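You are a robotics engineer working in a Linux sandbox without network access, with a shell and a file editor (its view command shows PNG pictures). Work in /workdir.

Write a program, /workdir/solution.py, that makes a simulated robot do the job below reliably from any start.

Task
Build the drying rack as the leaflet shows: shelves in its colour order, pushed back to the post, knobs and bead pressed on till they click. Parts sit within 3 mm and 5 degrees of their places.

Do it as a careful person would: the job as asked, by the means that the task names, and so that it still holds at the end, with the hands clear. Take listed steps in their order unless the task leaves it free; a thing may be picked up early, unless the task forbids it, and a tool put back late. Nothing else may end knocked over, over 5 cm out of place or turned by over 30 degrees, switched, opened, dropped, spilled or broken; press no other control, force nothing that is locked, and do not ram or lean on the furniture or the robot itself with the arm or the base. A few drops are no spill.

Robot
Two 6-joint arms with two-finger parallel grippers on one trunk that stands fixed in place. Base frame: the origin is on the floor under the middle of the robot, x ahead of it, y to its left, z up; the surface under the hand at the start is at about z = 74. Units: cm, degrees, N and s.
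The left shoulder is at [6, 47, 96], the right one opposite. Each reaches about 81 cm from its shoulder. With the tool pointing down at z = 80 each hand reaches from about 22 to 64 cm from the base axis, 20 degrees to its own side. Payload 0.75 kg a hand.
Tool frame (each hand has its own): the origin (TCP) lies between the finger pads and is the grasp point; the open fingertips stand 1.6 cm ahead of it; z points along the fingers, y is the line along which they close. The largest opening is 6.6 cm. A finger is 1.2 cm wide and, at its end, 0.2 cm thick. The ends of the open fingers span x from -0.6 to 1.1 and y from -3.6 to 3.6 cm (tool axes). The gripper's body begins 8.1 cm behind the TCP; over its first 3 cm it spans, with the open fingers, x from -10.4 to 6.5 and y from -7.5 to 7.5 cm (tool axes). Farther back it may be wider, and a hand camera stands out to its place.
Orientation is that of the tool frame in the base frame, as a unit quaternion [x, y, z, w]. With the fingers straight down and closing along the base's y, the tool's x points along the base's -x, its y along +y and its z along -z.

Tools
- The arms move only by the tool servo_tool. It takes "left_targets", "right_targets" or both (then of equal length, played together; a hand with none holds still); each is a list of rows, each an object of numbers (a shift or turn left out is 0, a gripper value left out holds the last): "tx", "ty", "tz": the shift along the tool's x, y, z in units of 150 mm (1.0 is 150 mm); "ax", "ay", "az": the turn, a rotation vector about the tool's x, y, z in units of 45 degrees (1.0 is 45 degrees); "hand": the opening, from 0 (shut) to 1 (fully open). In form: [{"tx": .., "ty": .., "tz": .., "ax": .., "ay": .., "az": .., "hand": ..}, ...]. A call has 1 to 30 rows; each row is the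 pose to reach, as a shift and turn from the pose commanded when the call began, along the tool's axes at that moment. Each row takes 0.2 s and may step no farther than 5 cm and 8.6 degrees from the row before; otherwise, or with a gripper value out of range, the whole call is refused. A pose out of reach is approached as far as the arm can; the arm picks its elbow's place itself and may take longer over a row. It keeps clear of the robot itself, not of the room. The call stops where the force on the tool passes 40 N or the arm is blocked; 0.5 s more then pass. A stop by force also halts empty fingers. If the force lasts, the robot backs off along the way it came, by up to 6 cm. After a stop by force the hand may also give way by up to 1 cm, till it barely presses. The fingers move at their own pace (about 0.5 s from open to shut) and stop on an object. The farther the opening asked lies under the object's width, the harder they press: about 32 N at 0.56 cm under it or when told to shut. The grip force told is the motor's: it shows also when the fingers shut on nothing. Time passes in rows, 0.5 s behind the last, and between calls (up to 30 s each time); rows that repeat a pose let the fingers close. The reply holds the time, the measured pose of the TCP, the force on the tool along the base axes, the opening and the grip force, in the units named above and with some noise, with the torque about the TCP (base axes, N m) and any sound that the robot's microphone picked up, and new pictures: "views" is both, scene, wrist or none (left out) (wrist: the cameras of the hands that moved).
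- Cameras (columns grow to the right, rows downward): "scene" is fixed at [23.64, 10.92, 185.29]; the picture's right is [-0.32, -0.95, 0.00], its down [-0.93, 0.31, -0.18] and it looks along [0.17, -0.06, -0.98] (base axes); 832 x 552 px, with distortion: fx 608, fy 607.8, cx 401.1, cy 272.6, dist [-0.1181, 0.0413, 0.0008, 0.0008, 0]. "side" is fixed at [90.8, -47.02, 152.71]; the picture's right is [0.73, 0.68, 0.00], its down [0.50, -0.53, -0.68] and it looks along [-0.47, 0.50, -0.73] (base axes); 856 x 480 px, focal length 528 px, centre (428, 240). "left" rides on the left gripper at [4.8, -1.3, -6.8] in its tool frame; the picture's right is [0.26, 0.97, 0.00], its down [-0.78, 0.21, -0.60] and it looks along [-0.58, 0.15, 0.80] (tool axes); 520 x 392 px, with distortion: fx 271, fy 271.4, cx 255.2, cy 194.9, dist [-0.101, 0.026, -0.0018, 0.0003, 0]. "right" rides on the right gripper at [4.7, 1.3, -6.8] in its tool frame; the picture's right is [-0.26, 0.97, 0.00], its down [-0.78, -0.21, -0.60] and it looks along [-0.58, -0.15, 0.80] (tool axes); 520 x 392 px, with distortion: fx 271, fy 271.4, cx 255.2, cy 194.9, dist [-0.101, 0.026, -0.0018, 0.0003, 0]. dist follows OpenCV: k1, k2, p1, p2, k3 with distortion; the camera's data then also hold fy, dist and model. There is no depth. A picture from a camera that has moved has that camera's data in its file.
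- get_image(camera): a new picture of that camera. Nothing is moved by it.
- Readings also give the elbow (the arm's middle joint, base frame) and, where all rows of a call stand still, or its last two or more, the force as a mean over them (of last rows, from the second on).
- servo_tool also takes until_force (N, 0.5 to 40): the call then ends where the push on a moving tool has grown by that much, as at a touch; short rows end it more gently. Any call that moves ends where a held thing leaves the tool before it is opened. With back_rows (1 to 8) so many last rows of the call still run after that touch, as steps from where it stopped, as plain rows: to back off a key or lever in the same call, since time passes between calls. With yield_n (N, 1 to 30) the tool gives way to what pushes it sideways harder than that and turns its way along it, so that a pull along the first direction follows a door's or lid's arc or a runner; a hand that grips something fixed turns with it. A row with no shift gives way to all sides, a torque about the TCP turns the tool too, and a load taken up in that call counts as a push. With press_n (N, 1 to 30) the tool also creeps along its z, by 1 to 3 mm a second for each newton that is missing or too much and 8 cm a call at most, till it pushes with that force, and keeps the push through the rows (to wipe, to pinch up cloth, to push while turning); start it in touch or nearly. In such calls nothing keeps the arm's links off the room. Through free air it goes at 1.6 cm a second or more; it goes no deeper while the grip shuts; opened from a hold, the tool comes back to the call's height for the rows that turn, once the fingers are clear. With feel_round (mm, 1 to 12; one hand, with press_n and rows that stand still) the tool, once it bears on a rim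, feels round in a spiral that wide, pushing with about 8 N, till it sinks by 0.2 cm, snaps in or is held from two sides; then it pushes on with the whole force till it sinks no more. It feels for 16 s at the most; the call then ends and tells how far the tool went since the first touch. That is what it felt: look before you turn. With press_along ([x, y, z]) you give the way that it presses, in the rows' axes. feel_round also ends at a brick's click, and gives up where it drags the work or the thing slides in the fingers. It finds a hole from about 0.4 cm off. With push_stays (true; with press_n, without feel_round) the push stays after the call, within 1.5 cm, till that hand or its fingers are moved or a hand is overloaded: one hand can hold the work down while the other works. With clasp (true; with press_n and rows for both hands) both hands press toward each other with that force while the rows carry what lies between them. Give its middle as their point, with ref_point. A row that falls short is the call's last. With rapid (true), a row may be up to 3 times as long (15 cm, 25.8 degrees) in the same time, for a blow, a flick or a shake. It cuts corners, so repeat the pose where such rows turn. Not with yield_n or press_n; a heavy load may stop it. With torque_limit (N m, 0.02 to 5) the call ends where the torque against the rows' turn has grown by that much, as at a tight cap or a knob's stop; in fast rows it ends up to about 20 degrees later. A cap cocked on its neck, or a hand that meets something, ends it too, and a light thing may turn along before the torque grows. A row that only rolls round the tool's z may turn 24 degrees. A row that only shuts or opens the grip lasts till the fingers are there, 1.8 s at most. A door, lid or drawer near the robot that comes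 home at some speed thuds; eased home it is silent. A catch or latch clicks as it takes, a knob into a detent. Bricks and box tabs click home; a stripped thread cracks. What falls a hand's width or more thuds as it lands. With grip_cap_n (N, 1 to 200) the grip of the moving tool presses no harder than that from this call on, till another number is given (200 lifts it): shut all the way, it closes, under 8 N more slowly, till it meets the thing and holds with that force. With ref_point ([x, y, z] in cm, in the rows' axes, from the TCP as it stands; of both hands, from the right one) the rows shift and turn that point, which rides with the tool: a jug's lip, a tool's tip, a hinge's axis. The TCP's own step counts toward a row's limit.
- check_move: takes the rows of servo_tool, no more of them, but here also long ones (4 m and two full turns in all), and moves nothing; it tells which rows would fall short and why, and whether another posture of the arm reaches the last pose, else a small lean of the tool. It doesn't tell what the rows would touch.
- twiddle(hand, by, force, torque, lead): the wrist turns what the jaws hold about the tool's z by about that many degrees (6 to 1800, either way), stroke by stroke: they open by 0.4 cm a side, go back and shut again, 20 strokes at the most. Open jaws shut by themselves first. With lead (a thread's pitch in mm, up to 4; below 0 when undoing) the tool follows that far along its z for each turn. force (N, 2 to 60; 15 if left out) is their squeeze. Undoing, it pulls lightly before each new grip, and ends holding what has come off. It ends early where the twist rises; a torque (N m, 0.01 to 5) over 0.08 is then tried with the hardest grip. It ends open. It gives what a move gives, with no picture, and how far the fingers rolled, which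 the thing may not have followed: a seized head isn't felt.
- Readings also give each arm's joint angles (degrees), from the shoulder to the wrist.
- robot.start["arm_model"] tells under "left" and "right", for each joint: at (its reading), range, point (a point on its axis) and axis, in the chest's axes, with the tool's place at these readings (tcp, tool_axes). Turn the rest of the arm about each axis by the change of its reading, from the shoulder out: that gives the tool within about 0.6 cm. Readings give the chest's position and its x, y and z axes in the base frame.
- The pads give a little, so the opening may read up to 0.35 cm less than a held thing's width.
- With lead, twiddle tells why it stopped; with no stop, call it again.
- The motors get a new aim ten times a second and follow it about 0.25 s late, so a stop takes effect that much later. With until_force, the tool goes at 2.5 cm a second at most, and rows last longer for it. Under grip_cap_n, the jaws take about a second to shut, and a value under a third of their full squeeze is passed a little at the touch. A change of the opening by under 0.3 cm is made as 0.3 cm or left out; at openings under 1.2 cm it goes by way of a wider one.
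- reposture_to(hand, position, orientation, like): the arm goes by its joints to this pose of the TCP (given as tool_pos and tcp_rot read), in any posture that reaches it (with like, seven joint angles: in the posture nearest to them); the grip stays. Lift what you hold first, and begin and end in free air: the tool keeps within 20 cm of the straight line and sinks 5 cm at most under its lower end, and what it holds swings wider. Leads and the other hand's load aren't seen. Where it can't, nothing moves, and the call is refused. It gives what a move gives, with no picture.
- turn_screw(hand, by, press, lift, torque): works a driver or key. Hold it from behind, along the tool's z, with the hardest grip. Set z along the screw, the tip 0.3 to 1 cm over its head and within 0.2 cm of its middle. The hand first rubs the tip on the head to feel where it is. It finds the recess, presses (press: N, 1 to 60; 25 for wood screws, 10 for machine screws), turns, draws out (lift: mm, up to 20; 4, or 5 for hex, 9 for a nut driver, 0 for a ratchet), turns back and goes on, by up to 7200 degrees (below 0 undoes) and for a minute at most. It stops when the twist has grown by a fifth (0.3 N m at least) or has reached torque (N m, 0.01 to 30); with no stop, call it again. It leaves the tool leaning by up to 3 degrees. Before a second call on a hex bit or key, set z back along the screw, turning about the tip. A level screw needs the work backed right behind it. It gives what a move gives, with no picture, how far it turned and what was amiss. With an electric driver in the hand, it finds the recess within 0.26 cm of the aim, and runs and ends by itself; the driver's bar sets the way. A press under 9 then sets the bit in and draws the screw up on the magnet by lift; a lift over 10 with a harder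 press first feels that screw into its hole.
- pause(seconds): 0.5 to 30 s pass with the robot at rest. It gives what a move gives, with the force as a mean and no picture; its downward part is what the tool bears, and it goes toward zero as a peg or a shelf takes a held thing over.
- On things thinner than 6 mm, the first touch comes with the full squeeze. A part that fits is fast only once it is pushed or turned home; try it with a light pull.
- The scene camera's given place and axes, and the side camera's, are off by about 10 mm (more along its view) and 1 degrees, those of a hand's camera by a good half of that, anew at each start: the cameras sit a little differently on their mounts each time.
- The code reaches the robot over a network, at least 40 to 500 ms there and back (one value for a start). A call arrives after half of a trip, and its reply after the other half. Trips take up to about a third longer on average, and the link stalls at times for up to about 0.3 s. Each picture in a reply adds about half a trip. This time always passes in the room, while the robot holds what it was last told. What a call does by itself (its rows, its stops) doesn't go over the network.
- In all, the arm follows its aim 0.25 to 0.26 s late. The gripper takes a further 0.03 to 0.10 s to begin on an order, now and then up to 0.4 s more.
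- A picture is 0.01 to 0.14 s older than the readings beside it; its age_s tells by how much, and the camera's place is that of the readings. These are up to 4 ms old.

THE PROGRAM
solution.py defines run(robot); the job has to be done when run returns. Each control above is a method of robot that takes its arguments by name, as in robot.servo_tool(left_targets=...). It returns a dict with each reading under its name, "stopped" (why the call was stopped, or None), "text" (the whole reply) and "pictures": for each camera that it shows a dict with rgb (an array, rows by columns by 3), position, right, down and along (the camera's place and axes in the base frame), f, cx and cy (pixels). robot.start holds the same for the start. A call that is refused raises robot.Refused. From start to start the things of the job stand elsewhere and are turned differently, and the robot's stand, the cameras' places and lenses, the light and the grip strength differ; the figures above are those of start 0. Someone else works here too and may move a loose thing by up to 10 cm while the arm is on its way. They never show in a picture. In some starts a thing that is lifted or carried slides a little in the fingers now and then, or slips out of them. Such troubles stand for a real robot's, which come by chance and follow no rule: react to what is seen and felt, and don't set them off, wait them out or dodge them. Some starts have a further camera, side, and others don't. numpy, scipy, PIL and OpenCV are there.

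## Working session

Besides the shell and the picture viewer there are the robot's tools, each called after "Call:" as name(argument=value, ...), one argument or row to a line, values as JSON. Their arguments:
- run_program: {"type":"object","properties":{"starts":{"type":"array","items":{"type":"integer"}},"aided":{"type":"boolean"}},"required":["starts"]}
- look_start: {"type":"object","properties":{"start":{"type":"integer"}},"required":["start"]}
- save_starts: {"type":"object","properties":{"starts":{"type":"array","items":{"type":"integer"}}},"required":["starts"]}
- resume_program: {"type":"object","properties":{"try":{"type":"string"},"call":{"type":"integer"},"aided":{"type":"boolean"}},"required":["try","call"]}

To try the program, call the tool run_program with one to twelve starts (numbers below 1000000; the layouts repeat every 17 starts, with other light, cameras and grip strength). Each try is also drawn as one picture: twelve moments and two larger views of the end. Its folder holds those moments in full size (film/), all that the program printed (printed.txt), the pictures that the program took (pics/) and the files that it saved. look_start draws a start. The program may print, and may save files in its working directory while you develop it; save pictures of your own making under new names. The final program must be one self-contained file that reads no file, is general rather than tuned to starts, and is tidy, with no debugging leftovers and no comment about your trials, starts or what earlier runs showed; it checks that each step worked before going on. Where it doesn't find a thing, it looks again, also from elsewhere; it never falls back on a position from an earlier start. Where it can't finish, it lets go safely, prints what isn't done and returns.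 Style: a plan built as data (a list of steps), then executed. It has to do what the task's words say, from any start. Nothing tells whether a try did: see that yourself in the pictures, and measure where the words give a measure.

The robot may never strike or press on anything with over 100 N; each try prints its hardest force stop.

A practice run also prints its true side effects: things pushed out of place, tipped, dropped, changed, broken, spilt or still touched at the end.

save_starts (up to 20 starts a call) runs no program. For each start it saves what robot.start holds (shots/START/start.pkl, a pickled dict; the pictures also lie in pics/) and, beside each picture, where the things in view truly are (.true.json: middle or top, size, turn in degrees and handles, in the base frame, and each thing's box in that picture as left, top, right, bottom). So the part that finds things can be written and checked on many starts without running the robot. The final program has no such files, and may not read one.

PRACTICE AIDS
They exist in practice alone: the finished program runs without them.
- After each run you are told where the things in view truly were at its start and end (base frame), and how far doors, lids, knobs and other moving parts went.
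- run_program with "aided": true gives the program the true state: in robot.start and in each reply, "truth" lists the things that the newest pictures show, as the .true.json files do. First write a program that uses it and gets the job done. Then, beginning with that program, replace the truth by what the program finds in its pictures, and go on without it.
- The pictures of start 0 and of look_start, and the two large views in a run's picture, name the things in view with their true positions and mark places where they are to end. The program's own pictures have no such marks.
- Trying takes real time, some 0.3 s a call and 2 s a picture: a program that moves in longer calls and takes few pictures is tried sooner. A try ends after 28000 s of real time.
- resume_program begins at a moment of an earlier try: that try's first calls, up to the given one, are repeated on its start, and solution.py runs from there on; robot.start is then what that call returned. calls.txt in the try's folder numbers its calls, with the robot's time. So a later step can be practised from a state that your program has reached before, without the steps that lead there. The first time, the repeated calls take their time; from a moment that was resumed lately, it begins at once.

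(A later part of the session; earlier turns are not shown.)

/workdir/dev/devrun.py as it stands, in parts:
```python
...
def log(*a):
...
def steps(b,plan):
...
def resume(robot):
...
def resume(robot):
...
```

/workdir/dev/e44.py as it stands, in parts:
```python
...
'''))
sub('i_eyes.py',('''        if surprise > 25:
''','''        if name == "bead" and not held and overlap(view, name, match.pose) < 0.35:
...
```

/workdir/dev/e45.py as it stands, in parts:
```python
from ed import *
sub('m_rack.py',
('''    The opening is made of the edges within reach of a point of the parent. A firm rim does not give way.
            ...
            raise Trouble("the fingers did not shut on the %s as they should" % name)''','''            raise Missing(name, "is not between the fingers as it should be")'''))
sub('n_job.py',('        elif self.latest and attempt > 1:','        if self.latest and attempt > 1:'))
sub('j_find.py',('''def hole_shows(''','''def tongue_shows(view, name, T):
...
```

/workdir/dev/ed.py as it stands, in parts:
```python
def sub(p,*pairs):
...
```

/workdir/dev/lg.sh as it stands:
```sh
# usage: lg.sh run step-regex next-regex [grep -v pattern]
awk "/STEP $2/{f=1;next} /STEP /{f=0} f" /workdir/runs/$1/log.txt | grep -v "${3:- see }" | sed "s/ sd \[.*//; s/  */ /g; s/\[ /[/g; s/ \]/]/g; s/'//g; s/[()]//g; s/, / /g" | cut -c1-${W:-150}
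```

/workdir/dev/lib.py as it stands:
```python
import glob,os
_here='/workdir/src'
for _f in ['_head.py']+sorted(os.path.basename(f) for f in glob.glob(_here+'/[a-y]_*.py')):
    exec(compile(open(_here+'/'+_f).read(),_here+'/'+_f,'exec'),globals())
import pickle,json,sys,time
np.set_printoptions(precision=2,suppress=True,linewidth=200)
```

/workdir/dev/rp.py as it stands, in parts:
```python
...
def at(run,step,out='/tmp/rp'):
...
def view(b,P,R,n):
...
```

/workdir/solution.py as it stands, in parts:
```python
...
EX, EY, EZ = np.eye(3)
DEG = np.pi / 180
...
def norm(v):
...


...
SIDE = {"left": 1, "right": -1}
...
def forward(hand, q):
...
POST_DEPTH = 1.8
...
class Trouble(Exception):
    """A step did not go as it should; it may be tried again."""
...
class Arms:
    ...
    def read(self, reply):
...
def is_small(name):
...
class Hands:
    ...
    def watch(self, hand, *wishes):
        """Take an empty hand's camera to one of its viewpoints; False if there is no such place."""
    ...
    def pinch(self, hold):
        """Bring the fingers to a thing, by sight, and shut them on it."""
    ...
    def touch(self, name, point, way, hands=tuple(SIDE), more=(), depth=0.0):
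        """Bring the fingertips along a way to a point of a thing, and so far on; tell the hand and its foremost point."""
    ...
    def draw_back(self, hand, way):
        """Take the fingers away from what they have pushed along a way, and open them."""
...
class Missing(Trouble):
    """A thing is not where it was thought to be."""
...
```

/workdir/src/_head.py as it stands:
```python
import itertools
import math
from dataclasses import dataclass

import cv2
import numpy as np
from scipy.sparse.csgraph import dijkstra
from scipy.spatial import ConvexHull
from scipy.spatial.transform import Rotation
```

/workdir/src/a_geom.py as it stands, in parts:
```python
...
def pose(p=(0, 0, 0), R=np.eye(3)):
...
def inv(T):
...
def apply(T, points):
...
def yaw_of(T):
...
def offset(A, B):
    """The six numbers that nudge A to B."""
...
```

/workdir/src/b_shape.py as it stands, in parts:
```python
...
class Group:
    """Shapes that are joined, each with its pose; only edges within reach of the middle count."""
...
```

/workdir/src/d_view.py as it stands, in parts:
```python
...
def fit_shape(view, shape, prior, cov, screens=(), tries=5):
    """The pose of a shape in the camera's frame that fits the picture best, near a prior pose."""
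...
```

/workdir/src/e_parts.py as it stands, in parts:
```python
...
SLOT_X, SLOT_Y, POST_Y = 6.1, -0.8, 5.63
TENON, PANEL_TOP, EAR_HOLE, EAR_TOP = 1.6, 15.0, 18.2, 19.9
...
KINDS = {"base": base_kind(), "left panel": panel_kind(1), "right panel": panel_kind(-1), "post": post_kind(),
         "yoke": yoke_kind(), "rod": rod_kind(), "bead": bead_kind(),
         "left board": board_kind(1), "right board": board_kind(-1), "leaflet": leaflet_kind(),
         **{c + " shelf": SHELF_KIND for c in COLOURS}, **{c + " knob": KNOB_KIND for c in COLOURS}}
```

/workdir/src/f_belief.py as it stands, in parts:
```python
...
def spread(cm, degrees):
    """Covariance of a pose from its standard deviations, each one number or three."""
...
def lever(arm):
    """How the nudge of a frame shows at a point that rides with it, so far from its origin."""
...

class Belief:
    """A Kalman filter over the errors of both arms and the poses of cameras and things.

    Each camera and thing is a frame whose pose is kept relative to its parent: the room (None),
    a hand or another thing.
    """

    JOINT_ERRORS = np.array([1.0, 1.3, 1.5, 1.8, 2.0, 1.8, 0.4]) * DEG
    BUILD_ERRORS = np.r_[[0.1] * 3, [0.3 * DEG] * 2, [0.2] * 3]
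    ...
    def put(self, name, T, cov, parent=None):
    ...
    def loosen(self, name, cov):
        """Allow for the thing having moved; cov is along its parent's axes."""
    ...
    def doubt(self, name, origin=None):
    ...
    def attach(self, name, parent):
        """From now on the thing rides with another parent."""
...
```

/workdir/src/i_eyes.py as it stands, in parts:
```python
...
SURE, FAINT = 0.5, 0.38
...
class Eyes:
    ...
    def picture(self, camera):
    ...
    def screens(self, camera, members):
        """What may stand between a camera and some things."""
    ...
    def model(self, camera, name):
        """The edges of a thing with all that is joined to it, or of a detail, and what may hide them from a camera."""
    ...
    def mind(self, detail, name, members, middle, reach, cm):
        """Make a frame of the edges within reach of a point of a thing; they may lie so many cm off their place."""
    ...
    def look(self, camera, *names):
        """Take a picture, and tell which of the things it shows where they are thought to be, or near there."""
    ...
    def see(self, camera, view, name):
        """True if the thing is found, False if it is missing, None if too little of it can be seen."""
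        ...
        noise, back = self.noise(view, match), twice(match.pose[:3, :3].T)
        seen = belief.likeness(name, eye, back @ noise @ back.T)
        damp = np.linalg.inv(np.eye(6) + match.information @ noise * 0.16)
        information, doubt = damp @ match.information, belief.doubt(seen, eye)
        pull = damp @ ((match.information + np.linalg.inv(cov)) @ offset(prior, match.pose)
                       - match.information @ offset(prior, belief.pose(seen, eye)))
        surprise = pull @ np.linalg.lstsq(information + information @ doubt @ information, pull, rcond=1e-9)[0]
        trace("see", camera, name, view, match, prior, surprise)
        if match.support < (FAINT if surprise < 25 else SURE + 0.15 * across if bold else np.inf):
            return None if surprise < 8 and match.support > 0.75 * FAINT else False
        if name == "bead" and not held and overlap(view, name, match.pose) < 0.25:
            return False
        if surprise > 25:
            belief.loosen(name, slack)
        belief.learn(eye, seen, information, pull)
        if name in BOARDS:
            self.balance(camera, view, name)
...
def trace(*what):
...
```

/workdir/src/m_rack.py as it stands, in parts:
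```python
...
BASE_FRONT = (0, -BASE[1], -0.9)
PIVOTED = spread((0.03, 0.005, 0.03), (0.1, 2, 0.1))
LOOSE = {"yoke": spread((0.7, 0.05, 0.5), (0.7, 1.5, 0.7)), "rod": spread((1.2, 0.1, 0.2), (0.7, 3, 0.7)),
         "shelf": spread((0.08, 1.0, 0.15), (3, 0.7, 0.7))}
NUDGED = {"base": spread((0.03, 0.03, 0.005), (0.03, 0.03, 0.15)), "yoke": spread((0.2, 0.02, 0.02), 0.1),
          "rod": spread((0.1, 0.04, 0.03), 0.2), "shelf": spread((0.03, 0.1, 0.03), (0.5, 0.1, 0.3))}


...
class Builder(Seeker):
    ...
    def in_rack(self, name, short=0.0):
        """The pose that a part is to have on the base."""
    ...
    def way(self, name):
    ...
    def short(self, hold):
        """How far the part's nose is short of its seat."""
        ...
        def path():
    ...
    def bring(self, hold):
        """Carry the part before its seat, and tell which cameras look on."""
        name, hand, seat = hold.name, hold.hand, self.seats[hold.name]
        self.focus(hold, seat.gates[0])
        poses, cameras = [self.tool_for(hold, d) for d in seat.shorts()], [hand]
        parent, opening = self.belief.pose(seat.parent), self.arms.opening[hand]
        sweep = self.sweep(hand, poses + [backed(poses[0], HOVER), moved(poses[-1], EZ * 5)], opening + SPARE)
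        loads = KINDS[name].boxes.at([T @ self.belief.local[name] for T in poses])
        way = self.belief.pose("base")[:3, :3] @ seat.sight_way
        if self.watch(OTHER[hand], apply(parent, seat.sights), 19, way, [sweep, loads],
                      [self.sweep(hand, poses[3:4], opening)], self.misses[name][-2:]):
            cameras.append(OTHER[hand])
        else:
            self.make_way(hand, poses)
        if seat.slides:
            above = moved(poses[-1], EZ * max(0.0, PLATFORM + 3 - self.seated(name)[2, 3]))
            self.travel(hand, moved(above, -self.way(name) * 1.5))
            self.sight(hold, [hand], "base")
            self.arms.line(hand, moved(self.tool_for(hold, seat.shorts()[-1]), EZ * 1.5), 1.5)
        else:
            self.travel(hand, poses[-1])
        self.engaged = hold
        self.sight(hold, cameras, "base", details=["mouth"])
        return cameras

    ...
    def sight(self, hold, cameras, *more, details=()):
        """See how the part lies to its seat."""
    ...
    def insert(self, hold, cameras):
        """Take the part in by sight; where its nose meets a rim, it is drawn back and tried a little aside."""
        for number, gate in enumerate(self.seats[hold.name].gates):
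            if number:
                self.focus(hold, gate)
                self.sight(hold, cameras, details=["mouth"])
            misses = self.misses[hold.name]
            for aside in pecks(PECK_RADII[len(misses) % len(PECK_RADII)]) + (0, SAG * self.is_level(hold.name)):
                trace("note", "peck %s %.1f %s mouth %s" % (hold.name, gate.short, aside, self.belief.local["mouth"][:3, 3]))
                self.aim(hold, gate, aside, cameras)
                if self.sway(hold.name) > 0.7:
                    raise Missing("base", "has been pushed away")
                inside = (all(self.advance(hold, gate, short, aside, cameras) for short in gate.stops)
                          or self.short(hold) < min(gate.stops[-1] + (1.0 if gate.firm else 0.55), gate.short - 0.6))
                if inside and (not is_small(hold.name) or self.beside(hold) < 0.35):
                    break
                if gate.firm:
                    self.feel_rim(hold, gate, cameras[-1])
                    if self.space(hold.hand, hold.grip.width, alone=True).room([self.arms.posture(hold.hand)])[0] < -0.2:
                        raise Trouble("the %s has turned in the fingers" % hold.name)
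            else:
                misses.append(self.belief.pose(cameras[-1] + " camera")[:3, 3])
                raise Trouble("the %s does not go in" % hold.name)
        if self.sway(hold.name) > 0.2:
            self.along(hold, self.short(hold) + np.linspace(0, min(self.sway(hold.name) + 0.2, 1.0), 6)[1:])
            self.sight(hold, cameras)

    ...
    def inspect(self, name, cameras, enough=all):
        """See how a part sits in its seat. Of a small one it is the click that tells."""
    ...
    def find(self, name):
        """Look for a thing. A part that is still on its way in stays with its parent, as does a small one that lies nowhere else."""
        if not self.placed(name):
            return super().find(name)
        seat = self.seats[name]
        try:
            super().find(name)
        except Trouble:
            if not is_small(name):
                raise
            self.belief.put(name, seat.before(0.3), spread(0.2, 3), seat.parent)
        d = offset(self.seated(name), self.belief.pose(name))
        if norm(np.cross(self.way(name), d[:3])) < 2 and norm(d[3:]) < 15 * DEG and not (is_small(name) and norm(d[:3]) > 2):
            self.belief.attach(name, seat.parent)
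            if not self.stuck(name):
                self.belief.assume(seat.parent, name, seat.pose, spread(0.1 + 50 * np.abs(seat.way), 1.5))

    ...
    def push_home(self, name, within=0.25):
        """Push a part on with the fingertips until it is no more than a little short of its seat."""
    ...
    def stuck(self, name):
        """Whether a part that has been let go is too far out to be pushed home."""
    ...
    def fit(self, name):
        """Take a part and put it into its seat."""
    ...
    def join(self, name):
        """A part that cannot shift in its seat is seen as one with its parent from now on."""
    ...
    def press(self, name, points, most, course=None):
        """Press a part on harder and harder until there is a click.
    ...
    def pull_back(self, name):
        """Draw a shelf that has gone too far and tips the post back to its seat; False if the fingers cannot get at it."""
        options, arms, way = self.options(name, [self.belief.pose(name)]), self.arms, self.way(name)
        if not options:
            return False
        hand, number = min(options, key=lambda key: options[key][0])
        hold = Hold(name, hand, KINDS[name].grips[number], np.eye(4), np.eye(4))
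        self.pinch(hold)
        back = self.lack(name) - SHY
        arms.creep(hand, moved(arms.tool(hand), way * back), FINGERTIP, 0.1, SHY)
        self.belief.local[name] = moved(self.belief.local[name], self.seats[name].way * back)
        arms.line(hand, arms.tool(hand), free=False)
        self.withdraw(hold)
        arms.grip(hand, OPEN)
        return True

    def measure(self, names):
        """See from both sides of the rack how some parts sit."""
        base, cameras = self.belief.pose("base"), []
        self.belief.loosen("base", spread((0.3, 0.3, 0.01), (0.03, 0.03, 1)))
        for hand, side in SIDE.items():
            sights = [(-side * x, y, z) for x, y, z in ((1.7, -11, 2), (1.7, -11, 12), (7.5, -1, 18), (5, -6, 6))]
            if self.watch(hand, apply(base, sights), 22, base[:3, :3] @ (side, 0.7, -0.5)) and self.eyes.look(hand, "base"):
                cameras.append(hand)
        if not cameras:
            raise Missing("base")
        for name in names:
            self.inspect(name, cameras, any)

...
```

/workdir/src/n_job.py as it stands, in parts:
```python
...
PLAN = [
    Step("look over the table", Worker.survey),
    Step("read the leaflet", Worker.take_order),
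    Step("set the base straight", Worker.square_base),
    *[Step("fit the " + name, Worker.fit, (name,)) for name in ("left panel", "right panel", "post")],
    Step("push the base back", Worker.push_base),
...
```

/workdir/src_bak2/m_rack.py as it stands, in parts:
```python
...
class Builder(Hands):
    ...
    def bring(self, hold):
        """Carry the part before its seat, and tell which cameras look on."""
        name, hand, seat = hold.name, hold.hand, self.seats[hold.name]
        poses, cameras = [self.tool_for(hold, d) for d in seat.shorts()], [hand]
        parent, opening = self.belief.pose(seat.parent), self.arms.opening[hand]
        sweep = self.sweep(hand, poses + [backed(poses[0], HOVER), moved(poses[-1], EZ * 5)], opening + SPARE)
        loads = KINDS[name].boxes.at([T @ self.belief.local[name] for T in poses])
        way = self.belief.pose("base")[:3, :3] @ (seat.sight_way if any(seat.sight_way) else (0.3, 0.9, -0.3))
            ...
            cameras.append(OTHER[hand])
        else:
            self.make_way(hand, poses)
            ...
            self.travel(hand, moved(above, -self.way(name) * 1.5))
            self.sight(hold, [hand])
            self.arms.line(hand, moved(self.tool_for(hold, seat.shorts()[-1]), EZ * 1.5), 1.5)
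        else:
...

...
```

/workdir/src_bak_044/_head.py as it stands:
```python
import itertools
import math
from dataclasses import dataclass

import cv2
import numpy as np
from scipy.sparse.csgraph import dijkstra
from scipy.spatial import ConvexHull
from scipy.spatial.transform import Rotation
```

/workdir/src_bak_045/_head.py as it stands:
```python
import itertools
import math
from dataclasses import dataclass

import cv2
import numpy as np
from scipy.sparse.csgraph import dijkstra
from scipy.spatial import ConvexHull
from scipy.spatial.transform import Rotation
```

```bash
cd /workdir; python - <<'E'
import glob,re
n=0
for f in sorted(glob.glob('runs/0*/log.txt')):
    step='';steps=0
    for l in open(f):
        if ' STEP ' in l: step=l.split('STEP ')[1].strip(); steps+=1
        if '! servo' in l and ('left the tool' in l or 'thud' in l): print(f.split('/')[1],step,l[:12],'thud' if 'thud' in l else '', 'left' if 'left the' in l else '')
    n+=steps>8
print(n)
E
```

```text
021_start6 bead  504  679.3  thud 
033_start51 bead  335  496.4  thud 
034_start69 blue shelf  508  826.9  thud 
034_start71 blue shelf  362  606.4  thud 
034_start78 blue shelf  405  760.9   left
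034_start78 blue shelf  461  867.9  thud 
039_start62 blue shelf  583  926.7   left
041_start77 bead  484  790.0  thud 
041_start85 bead  338  519.7  thud 
041_start86 bead  335  594.3  thud 
041_start86 yellow shelf  646 1140.3   left
044_start94 yoke  162  259.4   left
045_start103 blue shelf  387  558.4   left
045_start109 red knob  965 1401.6  thud 
045_start117 yoke  170  329.7   left
43
```

```bash
cd /workdir/dev; W=135 bash lg.sh 045_start114 "check1" XXX | head -12; W=135 bash lg.sh 045_start114 "green knob" XXX | tail -22;  cat > t92.py <<'E'
from rp import *
import lib,sys
from lib import *
b,P,R=at('045_start114','check2')
print('base',b.belief.pose('base')[:3,3],np.degrees(yaw_of(b.belief.pose('base'))))
b.measure(['blue shelf','green shelf','rod'])
print('base',b.belief.pose('base')[:3,3],np.degrees(yaw_of(b.belief.pose('base'))))
for n in (542,543):
    P.n=R.n=n-1; cam=P.C[n][2]['camera']; v=b.eyes.picture(cam); eye=cam+' camera'
    B=b.belief.pose('base',eye)
    for nm in ('ALL','base','left panel','right panel','yoke','post','blue shelf','green shelf'):
        if nm=='ALL': shape,scr=b.eyes.model(cam,'base'); T=B; ref=np.eye(4)
        else: shape,scr=Group([(KINDS[nm].shape,np.eye(4))]),b.eyes.screens(cam,[nm]); ref=b.in_rack(nm); T=B@ref
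        m=fit_shape(v,shape,T,spread(0.3,1.5),scr)
        if m: print(cam,nm,'%.2f'%m.support,len(m.points),offset(ref,inv(B)@m.pose)*U)
E
python t92.py
```

```text
 402 548.5 see left base sup 0.53 n 493 far 27 sur 0 [-0.05 0.01 0.01 0.14 0.19 0.01]
 404 551.5 see right base sup 0.61 n 460 far 27 sur 1 [-0. 0.06 0.1 -0.01 0.04 -0.15]
 405 551.5 see left base sup 0.52 n 487 far 27 sur 0 [0. -0.01 -0.01 -0.05 -0.16 0.09]
 405 551.5 see left blue shelf sup 0.59 n 430 far 32 sur 0 [0. -0.03 0. 0.17 0.1 0.1]
 406 551.5 see right base sup 0.62 n 458 far 27 sur 0 [0.01 -0.03 0.06 0.1 0.01 -0.07]
 406 551.5 see right blue shelf sup 0.59 n 357 far 31 sur 2 [-0.07 0.01 -0. -0.29 -0.75 0.07]
 406 551.5 seat blue shelf [0.01 0.03 -0.04 -0.05 0.06 -0.92]
 407 551.5 see left yoke sup 0.75 n 176 far 24 sur 1 [0. 0.05 -0.03 -0.19 0.2 0.3]
 407 551.5 see left rod sup 0.70 n 84 far 24 sur 2 [0.02 -0.11 0.03 -0.94 0.71 -0.9]
 408 551.5 see right yoke sup 0.76 n 164 far 25 sur 1 [0.03 -0.02 -0.01 -0.05 0.04 -0.13]
 408 551.5 see right rod sup 0.82 n 91 far 24 sur 3 [-0.03 -0.01 -0. -0.25 -0.43 -0.19]
 408 551.5 seat rod [-0.21 -0. -0.05 0.38 0.26 -0.02]
 516 696.0 see right green knob sup 0.75 n 87 far 11 sur 1 [0. -0.02 -0. -0.66 0.35 0.21]
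 517 696.0 see left green shelf sup 0.66 n 176 far 31 sur 2 [-0.02 -0. 0.02 0.11 0.01 -0.39]
 517 696.0 see left green knob sup 0.30 n 27 far 28 sur 13 [0.16 -0.25 -0.03 -0.04 -0.14 -0.12]
 517 696.0 seat green knob [0. 0.01 0.1 -0.51 -0.08 0.04]
 518 696.0 see right base sup 0.80 n 355 far 14 sur 2 [-0. -0.05 -0.01 0.06 -0.1 0.1]
 518 696.0 see right green shelf sup 0.68 n 396 far 12 sur 3 [0.03 0.04 -0.04 0.55 0.1 0.18]
 519 696.0 see left base sup 0.55 n 266 far 31 sur 1 [-0. -0.02 0.03 0.08 -0.18 0.12]
 519 696.0 see left green shelf sup 0.67 n 173 far 31 sur 1 [-0.02 0.01 0.03 0.16 -0.04 -0.35]
 519 696.0 seat green shelf [0. -0.08 0.03 0.78 -0.32 -0.47]
 522 700.9 see right green knob sup 0.85 n 72 far 13 sur 0 [0.01 -0.02 0.07 0.06 -0.18 -0.08]
 526 706.9 miss poke [-0.04 -0.09 -0.21]
 527 708.3 press 2 sunk 0.24 right [-0.  -0.1  -0.24 -0.07 0.36 -0.35] [0.2 0.3 2.1]
 528 709.6 press 4 sunk 0.83 right [-0.03 -0.19 -0.59 -0.61 0.23 0.11] [-1.1 -4.0 2.8]
 529 711.0 press 6 sunk 0.89 right [0.09 -0.04 -0.06 -0.51 -0.24 -0.01] [2.6 2.9 12.8]
 530 712.4 press 8 sunk 0.94 right [-0.01 -0.  -0.04 -0.36 0.24 -0.21] [2.3 2.0 12.2]
 531 713.8 press 10 sunk 1.03 right [-0.07 0.02 -0.1  -0.25 0.23 -0.21] [1.8 2.1 15.3]
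 532 715.2 press 12 sunk 1.09 right [-0.19 0.06 -0.06 -0.4  0.23 0.] [-0.7 -0.6 17.6]
 533 716.5 ! servo_tool None {heard: snap}
 533 716.5 press 14 sunk 1.25 right [-0.17 0.05 -0.16 -0.28 0.22 -0.11] [0.2 3.8 22.4]
 537 721.9 see right base sup 0.64 n 514 far 13 sur 85 [-0.06 0.11 -0.17 3. 0.17 -0.22]
 537 721.9 see right green shelf sup 0.74 n 552 far 15 sur 5 [0.07 0.08 0.02 0.94 -0.79 0.75]
 537 721.9 seat green shelf [0.02 -0.17 0.03 1.23 -0.06 -1.16]
base [44.85 -0.2  76.02] -88.46290440938536
base [44.66 -0.31 76.07] -88.88630292020129
left ALL 0.54 422 [ 0.01  0.22  0.03  0.88 -0.04  0.28]
left base 0.74 165 [ 0.19  0.35 -0.28 -1.43 -1.45  0.44]
left left panel 0.62 292 [ 0.09  0.17  0.06  1.09 -0.54 -0.33]
left right panel 0.54 318 [-0.16  0.08  0.11  0.92 -0.54 -0.96]
left yoke 0.75 182 [-0.04 -0.06  0.08  1.48 -0.22 -0.29]
left blue shelf 0.63 111 [-0.14  0.15  0.13  0.4   0.24 -0.74]
left green shelf 0.61 302 [-0.07 -0.15 -0.01  0.7   0.43 -0.55]
right ALL 0.61 386 [ 0.03  0.21  0.06  1.05 -0.03 -0.26]
right base 0.64 149 [-0.16  0.34 -0.26 -1.16  1.8  -0.36]
right left panel 0.61 301 [ 0.11  0.15  0.09  1.08  0.16 -0.15]
right right panel 0.72 282 [-0.    0.19  0.02  0.9  -0.2  -0.13]
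right yoke 0.74 152 [-0.01 -0.06  0.07  1.08  0.2  -0.25]
right blue shelf 0.63 113 [-0.12  0.21 -0.13  0.51 -1.6  -0.81]
right green shelf 0.58 274 [ 0.07 -0.15 -0.02  0.36  0.23 -1.24]
```

```bash
cd /workdir/dev; sed -n 75,155p ../src/f_belief.py; grep -n "class Group" -A45 ../src/b_shape.py; grep -n "def base_kind" -A22 ../src/e_parts.py; grep -n "def yoke_kind" -A16 ../src/e_parts.py
```

```text
        if camera not in places:
            self.put(key, np.eye(4), cov, name)
        kept = math.exp(-4 * norm(eye - places.get(camera, eye)) / norm(eye))
        self.fade(self.slots[key], kept, cov)
        self.local[key], places[camera] = blend(np.eye(4), self.local[key], kept), eye
        return key

    def error_terms(self, hand, q):
        """How the errors turn the joints, and how the rest of them nudge the tool."""
        by_joint = np.c_[np.eye(6), np.eye(6)[2] * (math.sin(q[1] + q[2]) * 2 - 1.5)]
        T, rest = forward(hand, q), np.zeros((6, 14))
        rest[:3, :3], rest[3:, 3:5], rest[:3, 5:8], rest[:, 8:] = T[:3, :3], T[:3, :2], np.eye(3), np.eye(6)
        return by_joint, rest

    def reading_for(self, hand, T, near):
        """The joint readings at which the tool truly is at T, or None if it cannot get there."""
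        by_joint, rest = self.error_terms(hand, near)
        errors = self.errors[hand]
        q = inverse(hand, nudge(T, -rest @ errors[7:]), near)
        return None if q is None else q - by_joint @ errors[:7]

    def world(self, name):
        """The pose of a frame in the room, and its change with each number of the filter."""
        J = np.zeros((6, len(self.cov)))
        if name is None:
            return np.eye(4), J
        if name in SIDE:
            by_joint, rest = self.error_terms(name, self.joints[name])
            q = self.joints[name] + by_joint @ self.errors[name][:7]
            J[:, self.slots[name]] = np.c_[jacobian(name, q) @ by_joint, rest]
            return nudge(forward(name, q), rest @ self.errors[name][7:]), J
        P, J = self.world(self.parent[name])
        T = P @ self.local[name]
        J = lever(T[:3, 3] - P[:3, 3]) @ J
        J[:, self.slots[name]] += twice(P[:3, :3])
        return T, J

    def relative(self, origin, name):
        (A, JA), (B, JB) = self.world(origin), self.world(name)
        return inv(A) @ B, twice(A[:3, :3].T) @ (JB - lever(B[:3, 3] - A[:3, 3]) @ JA)

    def pose(self, name, origin=None):
        return self.relative(origin, name)[0]

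    def doubt(self, name, origin=None):
        J = self.relative(origin, name)[1]
        return J @ self.cov @ J.T

    def attach(self, name, parent):
        """From now on the thing rides with another parent."""
        T, J = self.relative(parent, name)
        self.cov[self.slots[name]] = J @ self.cov
        self.cov[:, self.slots[name]] = self.cov @ J.T
        self.local[name], self.parent[name] = T, parent

    def learn(self, origin, name, information, pull):
        """Take a measurement of a relative pose: pull is its information times its offset from the belief."""
        J = self.relative(origin, name)[1]
        link = J @ self.cov
        gain = link.T @ np.linalg.inv(np.eye(6) + information @ link @ J.T)
        self.cov -= gain @ information @ link
        self.cov = (self.cov + self.cov.T) / 2
        change = gain @ pull
        for key, slot in self.slots.items():
            if key in SIDE:
                self.errors[key] += change[slot]
            else:
                self.local[key] = nudge(self.local[key], change[slot])

    def assume(self, origin, name, T, cov):
        """Take it that the thing lies at T, as nearly as cov tells."""
        information = np.linalg.inv(cov)
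        self.learn(origin, name, information, information @ offset(self.pose(name, origin), T))

    def rides(self, name, other):
        """Whether the frame is the other one or rides with it."""
        return name == other or (name in self.parent and self.rides(self.parent[name], other))

    def holder(self, name):
        """The hand that the thing rides with, if any."""
        return next((hand for hand in SIDE if self.rides(name, hand)), None)
135:class Group:
136-    """Shapes that are joined, each with its pose; only edges within reach of the middle count."""
137-
138-    def __init__(self, members, middle=(0, 0, 0), reach=np.inf):
139-        self.members, self.middle, self.reach = members, middle, reach
140-
141-    def outline(self, eye):
142-        found = [(T, *shape.outline(apply(inv(T), eye))) for shape, T in self.members]
143-        points = np.concatenate([apply(T, points) for T, points, _ in found])
144-        near = (np.abs(points - self.middle) < self.reach).all(1)
145-        return points[near], np.concatenate([tangents @ T[:3, :3].T for T, _, tangents in found])[near]
146-
147-    def hides(self, eye, points, margin):
148-        return np.any([shape.hides(apply(inv(T), eye), apply(inv(T), points), margin)
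149-                       for shape, T in self.members], axis=0)
150-
151-
152-class Boxes:
153-    """A set of boxes, each with its own axes and a margin to be kept around it."""
154-
155-    def __init__(self, centres, axes, halves, margins):
156-        self.centres, self.axes, self.halves, self.margins = centres, axes, halves, margins
157-
158-    @staticmethod
159-    def of(*spans, margin=0.0):
160-        """Boxes along the axes, each given as x0, x1, y0, y1, z0, z1."""
161-        spans = np.array(spans, float).reshape(-1, 3, 2)
162-        return Boxes(spans.mean(2), np.tile(np.eye(3), (len(spans), 1, 1)),
163-                     np.abs(spans[..., 1] - spans[..., 0]) / 2, np.full(len(spans), margin))
164-
165-    @staticmethod
166-    def join(sets):
167-        sets = [Boxes.of()] + list(sets)
168-        return Boxes(*[np.concatenate([getattr(s, key) for s in sets])
169-                       for key in ("centres", "axes", "halves", "margins")])
170-
171-    def __getitem__(self, index):
172-        return Boxes(self.centres[index], self.axes[index], self.halves[index], self.margins[index])
173-
174-    def at(self, poses):
175-        """The boxes at one pose, or at each of several poses."""
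176-        poses = np.reshape(poses, (-1, 4, 4))
177-        centres = self.centres @ poses[:, :3, :3].transpose(0, 2, 1) + poses[:, None, :3, 3]
178-        axes = poses[:, None, :3, :3] @ self.axes
179-        return Boxes(centres.reshape(-1, 3), axes.reshape(-1, 3, 3),
180-                     np.tile(self.halves, (len(poses), 1)), np.tile(self.margins, len(poses)))
54:def base_kind():
55-    x, y, high = BASE
56-    a, b, front, back = SLOT_X - 0.483, SLOT_X + 0.483, SLOT_Y - 3.04, SLOT_Y + 3.04
57-    spans = [(-x, x, -y, front, -high, 0), (-x, x, back, y, -high, 0), (-a, a, front, back, -high, 0),
58-             (b, x, front, back, -high, 0), (-x, -b, front, back, -high, 0)]
59-    shape = Shape([box(*s) for s in spans], rims=[((0, POST_Y, 0), EZ, 0.615)])
60-    walls = [g for side in (-1, 1)
61-             for g in grips((side * (b + x) / 2, SLOT_Y, -0.85), EX, -EZ, x - b, range(-45, 46, 15))]
62-    return Kind(shape, Boxes.of((-x, x, -y, y, -high, 0)), walls, rests=[shift(z=high)])
63-
64-
65-def panel_kind(inward):
66-    """A side panel whose rails lie toward +x (inward 1) or -x."""
67-    t, face = PLATE, inward * (PLATE + 0.8)
68-    ear = Solid([(a * (t - c), b * (1.6 - c), z) for a in (-1, 1) for b in (-1, 1)
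69-                 for c, z in ((0, PANEL_TOP), (0, EAR_TOP - 0.2), (0.18, EAR_TOP))])
70-    rails = [Solid([(x, y, top - down) for x in (inward * t, face)
71-                    for y, down in ((-5.5, 0.7), (-5.5, 0.3), (-4.85, 0), (5.5, 0), (5.5, 0.7))]) for top in RAILS]
72-    plate, tenon = (-t, t, -5.5, 5.5, 0, PANEL_TOP), (-t, t, -2.98, 2.98, -TENON, 0)
73-    foot = Solid([(a * (t - c), b * (2.98 - c), z) for a in (-1, 1) for b in (-1, 1)
74-                  for c, z in ((0, 0), (0, 0.2 - TENON), (0.18, -TENON))])
75-    shape = Shape([box(*plate), foot, ear] + rails, rims=[((x, 0, EAR_HOLE), EX, 0.58) for x in (-t, t)])
76-    boxes = Boxes.of(plate, tenon, (-t, t, -1.6, 1.6, PANEL_TOP, EAR_TOP),
93:def yoke_kind():
94-    a, b, h = SLOT_X - 0.5, SLOT_X + 0.5, PLATE
95-    spans = [(-8, 8, -2.6, -1.64, -h, h), (-8, 8, 1.64, 2.6, -h, h), (-a, a, -1.64, 1.64, -h, h),
96-             (b, 8, -1.64, 1.64, -h, h), (-8, -b, -1.64, 1.64, -h, h)]
97-    pinches = [g for x in (0, 4) for deep, cost in ((0.25, 0.0), (-0.14, 0.8))
98-               for g in grips((x, 0, -h - deep), EY, -EZ, 5.2, range(-40, 41, 10), cost + 0.2 * x)]
99-    return Kind(Shape([box(*s) for s in spans]), Boxes.of((-8, 8, -2.6, 2.6, -h, h)), pinches,
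100-                [np.eye(4), turn(EZ, np.pi), UPSIDE_DOWN, turn(EY, np.pi)], [shift(z=h)])
101-
102-
103-def rod_kind():
104-    """The rod lies along z, with the underside of its head at the origin."""
105-    shape = Shape([drum(1.095, -ROD_HEAD, 0, bevel=0.2), drum(0.495, 0, ROD_LENGTH - ROD_TIP),
106-                   drum(0.376, ROD_LENGTH - ROD_TIP, ROD_LENGTH, bevel=0.1)])
107-    boxes = Boxes.of((-1, 1, -1, 1, -ROD_HEAD, 0), (-0.47, 0.47, -0.47, 0.47, 0, ROD_LENGTH))
108-    return Kind(shape, boxes, grips((0, -0.7, -0.85), EX, -EY, 2.11, range(-50, 11, 10), flips=(1,)), SPINS,
109-                [shift(z=1.1) @ turn(EX, 92.5 * DEG)])
```

```bash
cd /workdir/dev; cat > t93.py <<'E'
from rp import *
import lib,sys
from lib import *
def pivoted(point,degs):
    L=lever(-np.array(point,float)); return L@spread(0,degs)@L.T
for run in sys.argv[1:]:
    out=[]
    for k in (1,2,3,4):
        try: b,P,R=at(run,'check%d'%k)
        except IndexError: continue
        bl=b.belief
        bl.loosen("base", spread((0.3, 0.3, 0.01), (0.03, 0.03, 1)))
        b.eyes.mind('foot','base',{'base':np.eye(4)},(0,0,0),np.inf,0.002)
        b.eyes.mind('top','base',{n:b.in_rack(n) for n in('left panel','right panel','yoke')},(0,0,0),np.inf,0.03)
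        bl.loosen('top',pivoted((0,-6.3,0),(1.2,0.8,0.3)))
        ns=[n for n,c in P.C.items() if n>P.n and c[1]=='get_image'][:4]
        s=''
        for n in ns:
            cam,v=view(b,P,R,n)
            ok=[b.eyes.see(cam,v,d) for d in('foot','top')]
            d=apply(bl.local['top'],(0,SLOT_Y,EAR_HOLE))-(0,SLOT_Y,EAR_HOLE)
            s+=' %.2f'%d[1]+('' if all(ok) else str(ok))
        L=lever(np.array((0,SLOT_Y,EAR_HOLE)))
        out.append(s+' x%.2f'%d[0])
    print(run,'|'.join(out),'sd %.2f'%np.sqrt((L@bl.doubt('top','base')@L.T)[1,1]),flush=True)
E
python t93.py 045_start114 045_start103 045_start106 045_start107 045_start108 045_start109 045_start110 045_start112 045_start116 045_start117 044_start87 044_start88 044_start94 044_start96 044_start98 044_start102
```

```text
045_start114  -0.01 0.01 0.01 0.01 x0.03| -0.78 -0.83 -0.83 -0.82 x-0.04| 0.04 0.10 0.10 0.11 x0.03| 0.06 0.10 0.09 0.10 x0.02 sd 0.06
045_start103  -0.01 0.04 0.04 0.05 x0.03| 0.02 0.05 0.05 0.05 x-0.00| 0.04 0.06 0.08 0.08 x0.00| -0.06 -0.04 -0.04 -0.03 x-0.01 sd 0.07
045_start106  0.04 0.05 0.05 0.07 x-0.02| 0.07 0.08 0.08 0.08 x-0.00| 0.03 0.07 0.08 0.08 x0.05| 0.00 0.00 0.00 0.01 x0.02 sd 0.06
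045_start107  0.03 0.06 0.05 0.06 x0.03| 0.06 0.03 0.02 0.02 x0.03| 0.09 0.05 0.05 0.04 x-0.03| 0.04 0.03 0.02 0.03 x-0.02 sd 0.07
045_start108  0.01 0.06 0.06 0.07 x0.05| 0.09 0.12 0.14 0.14 x0.03| 0.06 0.08 0.09 0.09 x0.06| -0.01 0.06 0.05 0.06 x0.07 sd 0.07
045_start109  0.02 0.03 0.03 0.03 x-0.00| -0.01 0.00 0.00 0.01 x0.04| 0.06 0.06 0.05 0.05 x0.00| 0.01 0.00 0.00 0.00 x0.07 sd 0.07
045_start110  0.02 0.05 0.05 0.06 x0.03| 0.08 0.08 0.09 0.11 x0.02| -0.02 0.01 0.01 0.01 x0.02| -0.01 -0.01 -0.01 0.00 x0.02 sd 0.07
045_start112  0.04 0.07 0.07 0.07 x0.01| -0.03 0.05 0.05 0.06 x0.07| 0.04 0.05 0.06 0.07 x0.01| -0.09 0.00 0.02 0.03 x0.08 sd 0.07
045_start116  0.06 0.08 0.08 0.09 x0.00| 0.01 0.05 0.05 0.05 x-0.01| -0.01 -0.00 -0.01 0.01 x-0.01| -0.04 0.02 0.02 0.02 x0.02 sd 0.07
045_start117  -0.02 -0.00 -0.00 0.01 x0.02| 0.06 0.03 0.03 0.03 x-0.01| 0.01 0.07 0.08 0.08 x-0.00| -0.02 0.00 -0.00 0.01 x-0.01 sd 0.07
044_start87  0.05 0.08 0.08 0.09 x0.04| 0.04 0.07 0.07 0.08 x-0.02| 0.01 0.04 0.04 0.05 x-0.04| 0.00 0.04 0.04 0.05 x-0.02 sd 0.06
044_start88  0.00 0.03 0.03 0.04 x-0.00| 0.03 0.05 0.05 0.06 x0.02| -0.00 0.06 0.06 0.07 x0.09| 0.04 0.07 0.07 0.06 x-0.02 sd 0.07
044_start94  0.03 0.02 0.03 0.03 x0.05| 0.05 0.05 0.05 0.06 x0.00| -0.02 0.02 0.02 0.03 x0.07| 0.04 0.06 0.06 0.06 x0.02 sd 0.07
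044_start96  -0.03 0.01 0.01 0.02 x0.02| 0.04 0.07 0.07 0.07 x-0.00| 0.03 0.07 0.07 0.07 x-0.03| 0.03 0.04 0.04 0.05 x-0.02 sd 0.06
044_start98  -0.00 0.03 0.03 0.04 x0.01| 0.02 0.06 0.06 0.06 x0.00| -0.09 -0.03 -0.02 -0.02 x0.05| 0.01 0.04 0.04 0.04 x0.02 sd 0.07
044_start102  0.05 0.05 0.05 0.05 x-0.02| -0.00 0.04 0.05 0.05 x0.01| 0.04 0.07 0.07 0.08 x-0.01| -0.01 0.05 0.05 0.06 x0.02 sd 0.07
```

```bash
cd /workdir/dev; cat y2.py; sed -n 1,21p devrun.py; sed -n '/^def save(/,$p' devrun.py
```

```text
from devrun import *
def run(robot):
    b,step=resume(robot); steps(b,PLAN[[short(s) for s in PLAN].index(step):])
"""Development harness: tracing, truth start, checkpoints."""
import lib
from lib import *
import traceback
class Counted:
    def __init__(s,robot,n=0): s.robot=robot; s.n=n; s.start=robot.start; s.Refused=robot.Refused; s.last=robot.start; s.truth={}
    def __getattr__(s,k):
        f=getattr(s.robot,k)
        def g(**kw):
            r=f(**kw); s.n+=1
            if 'time' in r: s.last=r
            extra={a:b for a,b in r.items() if not a.startswith(('left_','right_','chest','time','text','pictures','truth','stopped','taken','stops so','left joints','right joints'))}
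            if extra or r['stopped']: log('   !',k,r['stopped'],extra)
            CALLS.append((s.n,k,kw,{a:b for a,b in r.items() if a not in('pictures','text')}))
            return r
        return g
CALLS=[]; G={}
def log(*a):
    R=G.get('robot'); line=('%4d %6.1f '%(R.n,R.last['time']) if R else '')+' '.join(str(x) for x in a).replace('array','')
    G['file'].write(line+'\n'); G['file'].flush()
U=np.array([1,1,1,57.3,57.3,57.3])
def save(b,step):
    R=G['robot']; b.arms.robot=b.eyes.robot=None; rep=b.arms.reply; b.arms.reply=None
    pickle.dump(b,open('ck_%03d_%s.pkl'%(R.n,step.replace(' ','_')),'wb')); b.arms.robot=b.eyes.robot=R; b.arms.reply=rep
def begin(robot,n=0):
    G['file']=open('log.txt','w'); G['robot']=Counted(robot,n); return G['robot']
def load(robot,path):
    n=int(os.path.basename(path)[3:6]); R=begin(robot,n); b=pickle.load(open(path,'rb')); b.arms.robot=b.eyes.robot=R; b.belief.__dict__.setdefault("seen_from",{}); b.eyes.__dict__.setdefault("details",{}); b.eyes.__dict__.setdefault("slack",{}); b.__dict__.setdefault('clicked',set()); b.arms.__dict__.setdefault('clicks',0); b.fixed=[FURNITURE]; b.__dict__.setdefault('clutter',Boxes.of()); b.__dict__.setdefault('decoys',[]); b.__dict__.setdefault('overhead',['scene']); b.arms.read(R.start); return b
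def finish():
    pickle.dump(CALLS,open('calls.pkl','wb'))
SHORT={'look over the table':'survey','read the leaflet':'leaflet','set the base straight':'base','press the bead on':'bead','push the base back':'push','make room for the shelves':'room','take the hands away':'end'}
for i,c in enumerate(COLOURS): SHORT['check the rack up to shelf %d'%(i+1)]='check%d'%(i+1); SHORT['slide shelf %d in'%(i+1)]=c+' shelf'; SHORT['press knob %d on'%(i+1)]=c+' knob'
def short(step): return SHORT.get(step.text,step.text.replace('fit the ',''))
def steps(b,plan):
    try:
        for step in plan:
            save(b,short(step)); log('STEP',short(step))
            if b.perform(step): log('GIVE UP'); b.give_up(); print('failed',step.text); break
    except Exception as e:
        log(traceback.format_exc()); print('crashed',step.text,repr(e))
    finish()
def find_ck(start):
    """The newest checkpoint that was saved at the moment this resumed try begins."""
    best=None
    for f in sorted(glob.glob('/workdir/runs/*/ck_*.pkl')):
        d=os.path.dirname(f); n=int(os.path.basename(f)[3:6])
        if not os.path.exists(d+'/log.txt'): continue
        if d not in G: G[d]={int(l[:4]):float(l[5:12]) for l in open(d+'/log.txt') if l[:4].strip().isdigit() and ' STEP ' in l}
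        if abs(G[d].get(n,-9)-start['time'])<3.0:
            b=pickle.load(open(f,'rb'))
            e=sum(norm(b.belief.joints[h]-joints_of(start,h)) for h in SIDE)+abs(G[d][n]-start['time'])*0.001
            if best is None or e<=best[0]+1e-9: best=e,f
    return best[1]
def resume(robot):
    f=find_ck(robot.start); b=load(robot,f); log('from',f); b.__class__=Worker
    for k,v in dict(sites=None,heavy=set(),reserved=Boxes.of(),unexamined=set(),lost=set(),failed=[],engaged=None,latest=None).items(): b.__dict__.setdefault(k,v)
    b.seats=dict(SEATS); b.__dict__.setdefault('misses',{n:[] for n in KINDS}); b.eyes.slack['base']=spread((0.7, 0.7, 0.01), (0.05, 0.05, 7))
    for i,c in enumerate(COLOURS): b.seats[c+' shelf']=shelf_seat(i); b.seats[c+' knob']=knob_seat(c)
    for c in COLOURS:
        n=c+' shelf'
        if b.belief.parent.get(n,1) is None: T=b.belief.pose(n); b.belief.loosen(n,spread((0,0,0.5),0)); b.belief.assume(None,n,flat(*T[:2,3],b.ground(T[:3,3]),yaw_of(T)),spread((50,50,0.08),(1,1,500)))
    for n in b.seats:
        if b.placed(n) and n.split()[-1] in LOOSE: b.eyes.slack[n]=LOOSE[n.split()[-1]]
    return b,os.path.basename(f)[7:-4].replace('_',' ')
def guess_layout(start):
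    p=np.array(start['pictures']['scene']['position'])
    for f in glob.glob('/workdir/shots/*/start.pkl'):
        if norm(np.array(pickle.load(open(f,'rb'))['pictures']['scene']['position'])-p)<0.05: return int(f.split('/')[-2])%17
_resume=resume
def resume(robot):
    b,s=_resume(robot)
    for n in BOARDS:
        if n not in b.eyes.slack:
            b.eyes.slack[n]=spread((0.5, 0.5, 0.03), (0.1, 0.1, 2)); T=b.belief.pose(n); b.belief.assume(None,n,flat(*T[:2,3],TABLE,yaw_of(T)),FLAT)
    return b,s
```

```bash
cd /workdir/dev; cat ed.py; cat > e46.py <<'E'
from ed import *
sub('f_belief.py',('''class Belief:''','''def hinged(point, degrees):
    """Covariance of a pose that turns about a point."""
    arm = lever(-np.array(point, float))
    return arm @ spread(0, degrees) @ arm.T


class Belief:'''))
sub('i_eyes.py',
('''        if match.support < (FAINT if surprise < 25 else SURE + 0.15 * across if bold else np.inf):''',
'''        doubtful = across or surprise > 100 > len(match.points)
        if match.support < (FAINT if surprise < 25 else SURE + 0.15 * doubtful if bold else np.inf):'''))
sub('m_rack.py',
('''"shelf": spread((0.08, 1.0, 0.15), (3, 0.7, 0.7))}''','''"shelf": spread((0.08, 1.0, 0.12), (1.5, 0.7, 0.7)) + hinged(RAIL_FRONT, (6, 0, 0))}'''),
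('''"shelf": spread((0.03, 0.1, 0.03), (0.5, 0.1, 0.3))}''','''
          "shelf": spread((0.03, 0.1, 0.02), (0.3, 0.1, 0.3)) + hinged(RAIL_FRONT, (0.7, 0, 0))}'''),
('''(0.1, 0.04, 0.03), 0.2), \n''','''(0.1, 0.04, 0.03), 0.2),\n'''),
('''PIVOTED = ''','''RAIL_FRONT = (0, -4.85, 0)
PIVOTED = '''),
('''min(gate.stops[-1] + (1.0 if gate.firm else 0.55), gate.short - 0.6))''','''min(gate.stops[-1] + 1.0, gate.short - 0.6))'''),
('''            self.sight(hold, [hand], "base")
''','''            self.sight(hold, [hand])
'''),
('''        if norm(np.cross(self.way(name), d[:3])) < 2 and norm(d[3:]) < 15 * DEG and not (is_small(name) and norm(d[:3]) > 2):
            self.belief.attach(name, seat.parent)
            if not self.stuck(name):
''','''        beside = norm(d[:3] if is_small(name) else np.cross(self.way(name), d[:3]))
        if (beside < 2 or seat.slides and norm(d[:2]) < 4) and norm(d[3:]) < 15 * DEG:
            self.belief.attach(name, seat.parent)
            if not self.stuck(name):
                self.belief.loosen(name, spread(beside, 0))
'''),
('''        self.pinch(hold)
        back = self.lack''','''        try:
            self.pinch(hold)
        except Missing:
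            return False
        back = self.lack'''),
)
s=open('../src/m_rack.py').read()
s=s[:s.index('    def measure(self, names):')]+'''    def set_right(self, name, within, more):
        """Push or draw a part to its seat; True if it was there. The lower a shelf is, the more it tips the post by going too far."""
        seat, lack = self.seats[name], self.lack(name)
        if seat.slides and -lack > within * min((seat.pose[2, 3] + POST_DEPTH) / 10, 1) + more and self.pull_back(name):
            return False
        self.push_home(name, within + more)
        return abs(lack) < within + more

    def face_rack(self):
        """Bring a camera to either side of the rack. Tell which look on, and how far the rack's top leans forward."""
        belief, base, cameras = self.belief, self.belief.pose("base"), []
        belief.loosen("base", spread((0.3, 0.3, 0.01), (0.03, 0.03, 1)))
        for detail, names, cm in (("foot", ["base"], 0.002), ("top", [*PANELS, "yoke"], 0.03)):
            self.eyes.mind(detail, "base", {name: self.in_rack(name) for name in names}, (0, 0, 0), np.inf, cm)
        belief.loosen("top", hinged(PANEL_FRONT, (1.2, 0.8, 0.3)))
        for hand, side in SIDE.items():
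            sights = [(-side * x, y, z) for x, y, z in ((1.7, -11, 2), (1.7, -11, 12), (7.5, -1, 18), (5, -6, 6))]
            if self.watch(hand, apply(base, sights), 22, base[:3, :3] @ (side, 0.7, -0.5)) and self.eyes.look(hand, "foot", "top"):
                cameras.append(hand)
        if not cameras:
            raise Missing("base")
        trace("note", "lean %.2f" % -apply(belief.local["top"], EZ * EAR_HOLE)[1])
        return cameras, -apply(belief.local["top"], EZ * EAR_HOLE)[1]

    def straighten(self):
        """Press the panels down again where a knob's pressing has levered them up."""
        for name in PANELS:
            hand, tip = self.touch(name, self.seats[name].tail, self.way(name))
            self.press(name, {hand: tip}, 10)
            self.draw_back(hand, self.way(name))
            self.belief.put(name, self.seats[name].pose, spread(0.02, 0.1), "base")

    def check(self, level):
        """Look the rack over, and set right what has shifted. Shelves that were found right before are given more leeway."""
        *older, newest = [colour + " shelf" for colour in self.colours[:level + 1]]
        names = *older, newest, "rod"
        for name in names:
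            self.fit(name)
        for within in (0.17, 0.19, 0.21, 0.22, 0.23):
            cameras, lean = self.face_rack()
            if lean > 0.24:
                self.straighten()
                continue
            for name in names:
                self.inspect(name, cameras, any)
            if all([self.set_right(name, within, 0.06 * (name in older)) for name in names]):
                return
        raise Trouble("parts do not stay in their places")
'''
s=s.replace('RAIL_FRONT = ','PANELS = ("left panel", "right panel")\nPANEL_FRONT = (0, -6.3, 0)\nRAIL_FRONT = ')
open('../src/m_rack.py','w').write(s)
sub('n_job.py',('("left panel", "right panel", "post")','(*PANELS, "post")'))
E
python e46.py; grep -n "SOCKETS =" ../src/*.py; cat lib.py | head; ls; cat > y3.py <<'E'
import sys; sys.path.insert(0,'/workdir/dev')
from devrun import *
def run(robot):
    b,step=resume(robot); k=[short(s) for s in PLAN].index(step); steps(b,PLAN[k:k+1])
E
head -5 ../runs/042_*/solution.py
```

```text
def sub(p,*pairs):
    p='/workdir/src/'+p; s=open(p).read()
    for a,b in pairs:
        assert a in s,(p,a); s=s.replace(a,b)
    open(p,'w').write(s)
def between(p,a,b,new):
    p='/workdir/src/'+p; s=open(p).read(); i=s.index(a); j=s.index(b,i) if b else len(s)
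    open(p,'w').write(s[:i]+new+s[j:])
../src/e_parts.py:173:SOCKETS = {"left panel": TENON, "right panel": TENON, "post": 1.4}
import glob,os
_here='/workdir/src'
for _f in ['_head.py']+sorted(os.path.basename(f) for f in glob.glob(_here+'/[a-y]_*.py')):
    exec(compile(open(_here+'/'+_f).read(),_here+'/'+_f,'exec'),globals())
import pickle,json,sys,time
np.set_printoptions(precision=2,suppress=True,linewidth=200)
__pycache__
_b.py
armerr.pkl
ba.pkl
ba.py
ba2.py
ba3.pkl
ba3.py
build.py
cad.py
cams.pkl
cols.pkl
det.py
devrun.py
e.py
e1.py
e2.py
e3.py
e44.py
e45.py
e46.py
ed.py
fake.py
fing.pkl
fing.py
fk.sh
leads.py
lg.sh
lib.py
mk.py
mont.py
p1.py
p2.py
p3.py
p4.py
p5.py
p6.py
p7.py
rp.py
s1.py
s2.py
s3.py
summ.py
sup.py
t1.py
t10.py
t11.py
t12.py
t13.py
t13b.py
t14.py
t15.py
t16.py
t17.py
t18.py
t19.py
t2.py
t20.py
t21.py
t22.py
t23.py
t24.py
t25.py
t26.py
t27.py
t28.py
t3.py
t30.py
t31.py
t32.py
t33.py
t34.py
t35.py
t36.py
t37.py
t38.py
t39.py
t4.py
t40.py
t41.py
t42.py
t5.py
t50.py
t51.py
t52.py
t53.py
t6.py
t60.py
t61.py
t62.py
t63.py
t64.py
t65.py
t66.py
t67.py
t68.py
t69.py
t7.py
t70.py
t71.py
t72.py
t73.py
t74.py
t75.py
t76.py
t77.py
t78.py
t79.py
t8.py
t80.py
t81.py
t82.py
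t9.py
t90.py
t91.py
t92.py
t93.py
u1.py
u2.py
u3.py
x10.py
x11.py
x12.py
x13.py
x2.py
x20.py
x3.py
x4.py
x5.py
x6.py
x7.py
x8.py
x9.py
xbot.py
y1.py
y2.py
import sys; sys.path.insert(0,'/workdir/dev')
from x6 import run
```

```bash
cd /workdir/dev; cat > e47.py <<'E'
from ed import *
sub('m_rack.py',
('''        for name in PANELS:
            hand, tip = self.touch(name, self.seats[name].tail, self.way(name))
            self.press(name, {hand: tip}, 10)
            self.draw_back(hand, self.way(name))
            self.belief.put(name, self.seats[name].pose, spread(0.02, 0.1), "base")
''','''        for name in PANELS:
            seat = self.seats[name]
            self.belief.put(name, self.belief.local["top"] @ seat.pose, spread(0.1, 1.5), "base")
            hand, tip = self.touch(name, seat.tail, self.way(name))
            self.press(name, {hand: tip}, 10)
            self.draw_back(hand, self.way(name))
            self.belief.put(name, seat.pose, spread(0.02, 0.1), "base")
'''),
('''        for name in names:
            self.fit(name)
''','''        for name in (*older, newest):
            self.fit(name)
'''))
E
python e47.py; printf "import sys; sys.path.insert(0,'/workdir/dev')\nfrom y3 import run\n" > ../solution.py
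```

```text
(no output)
```

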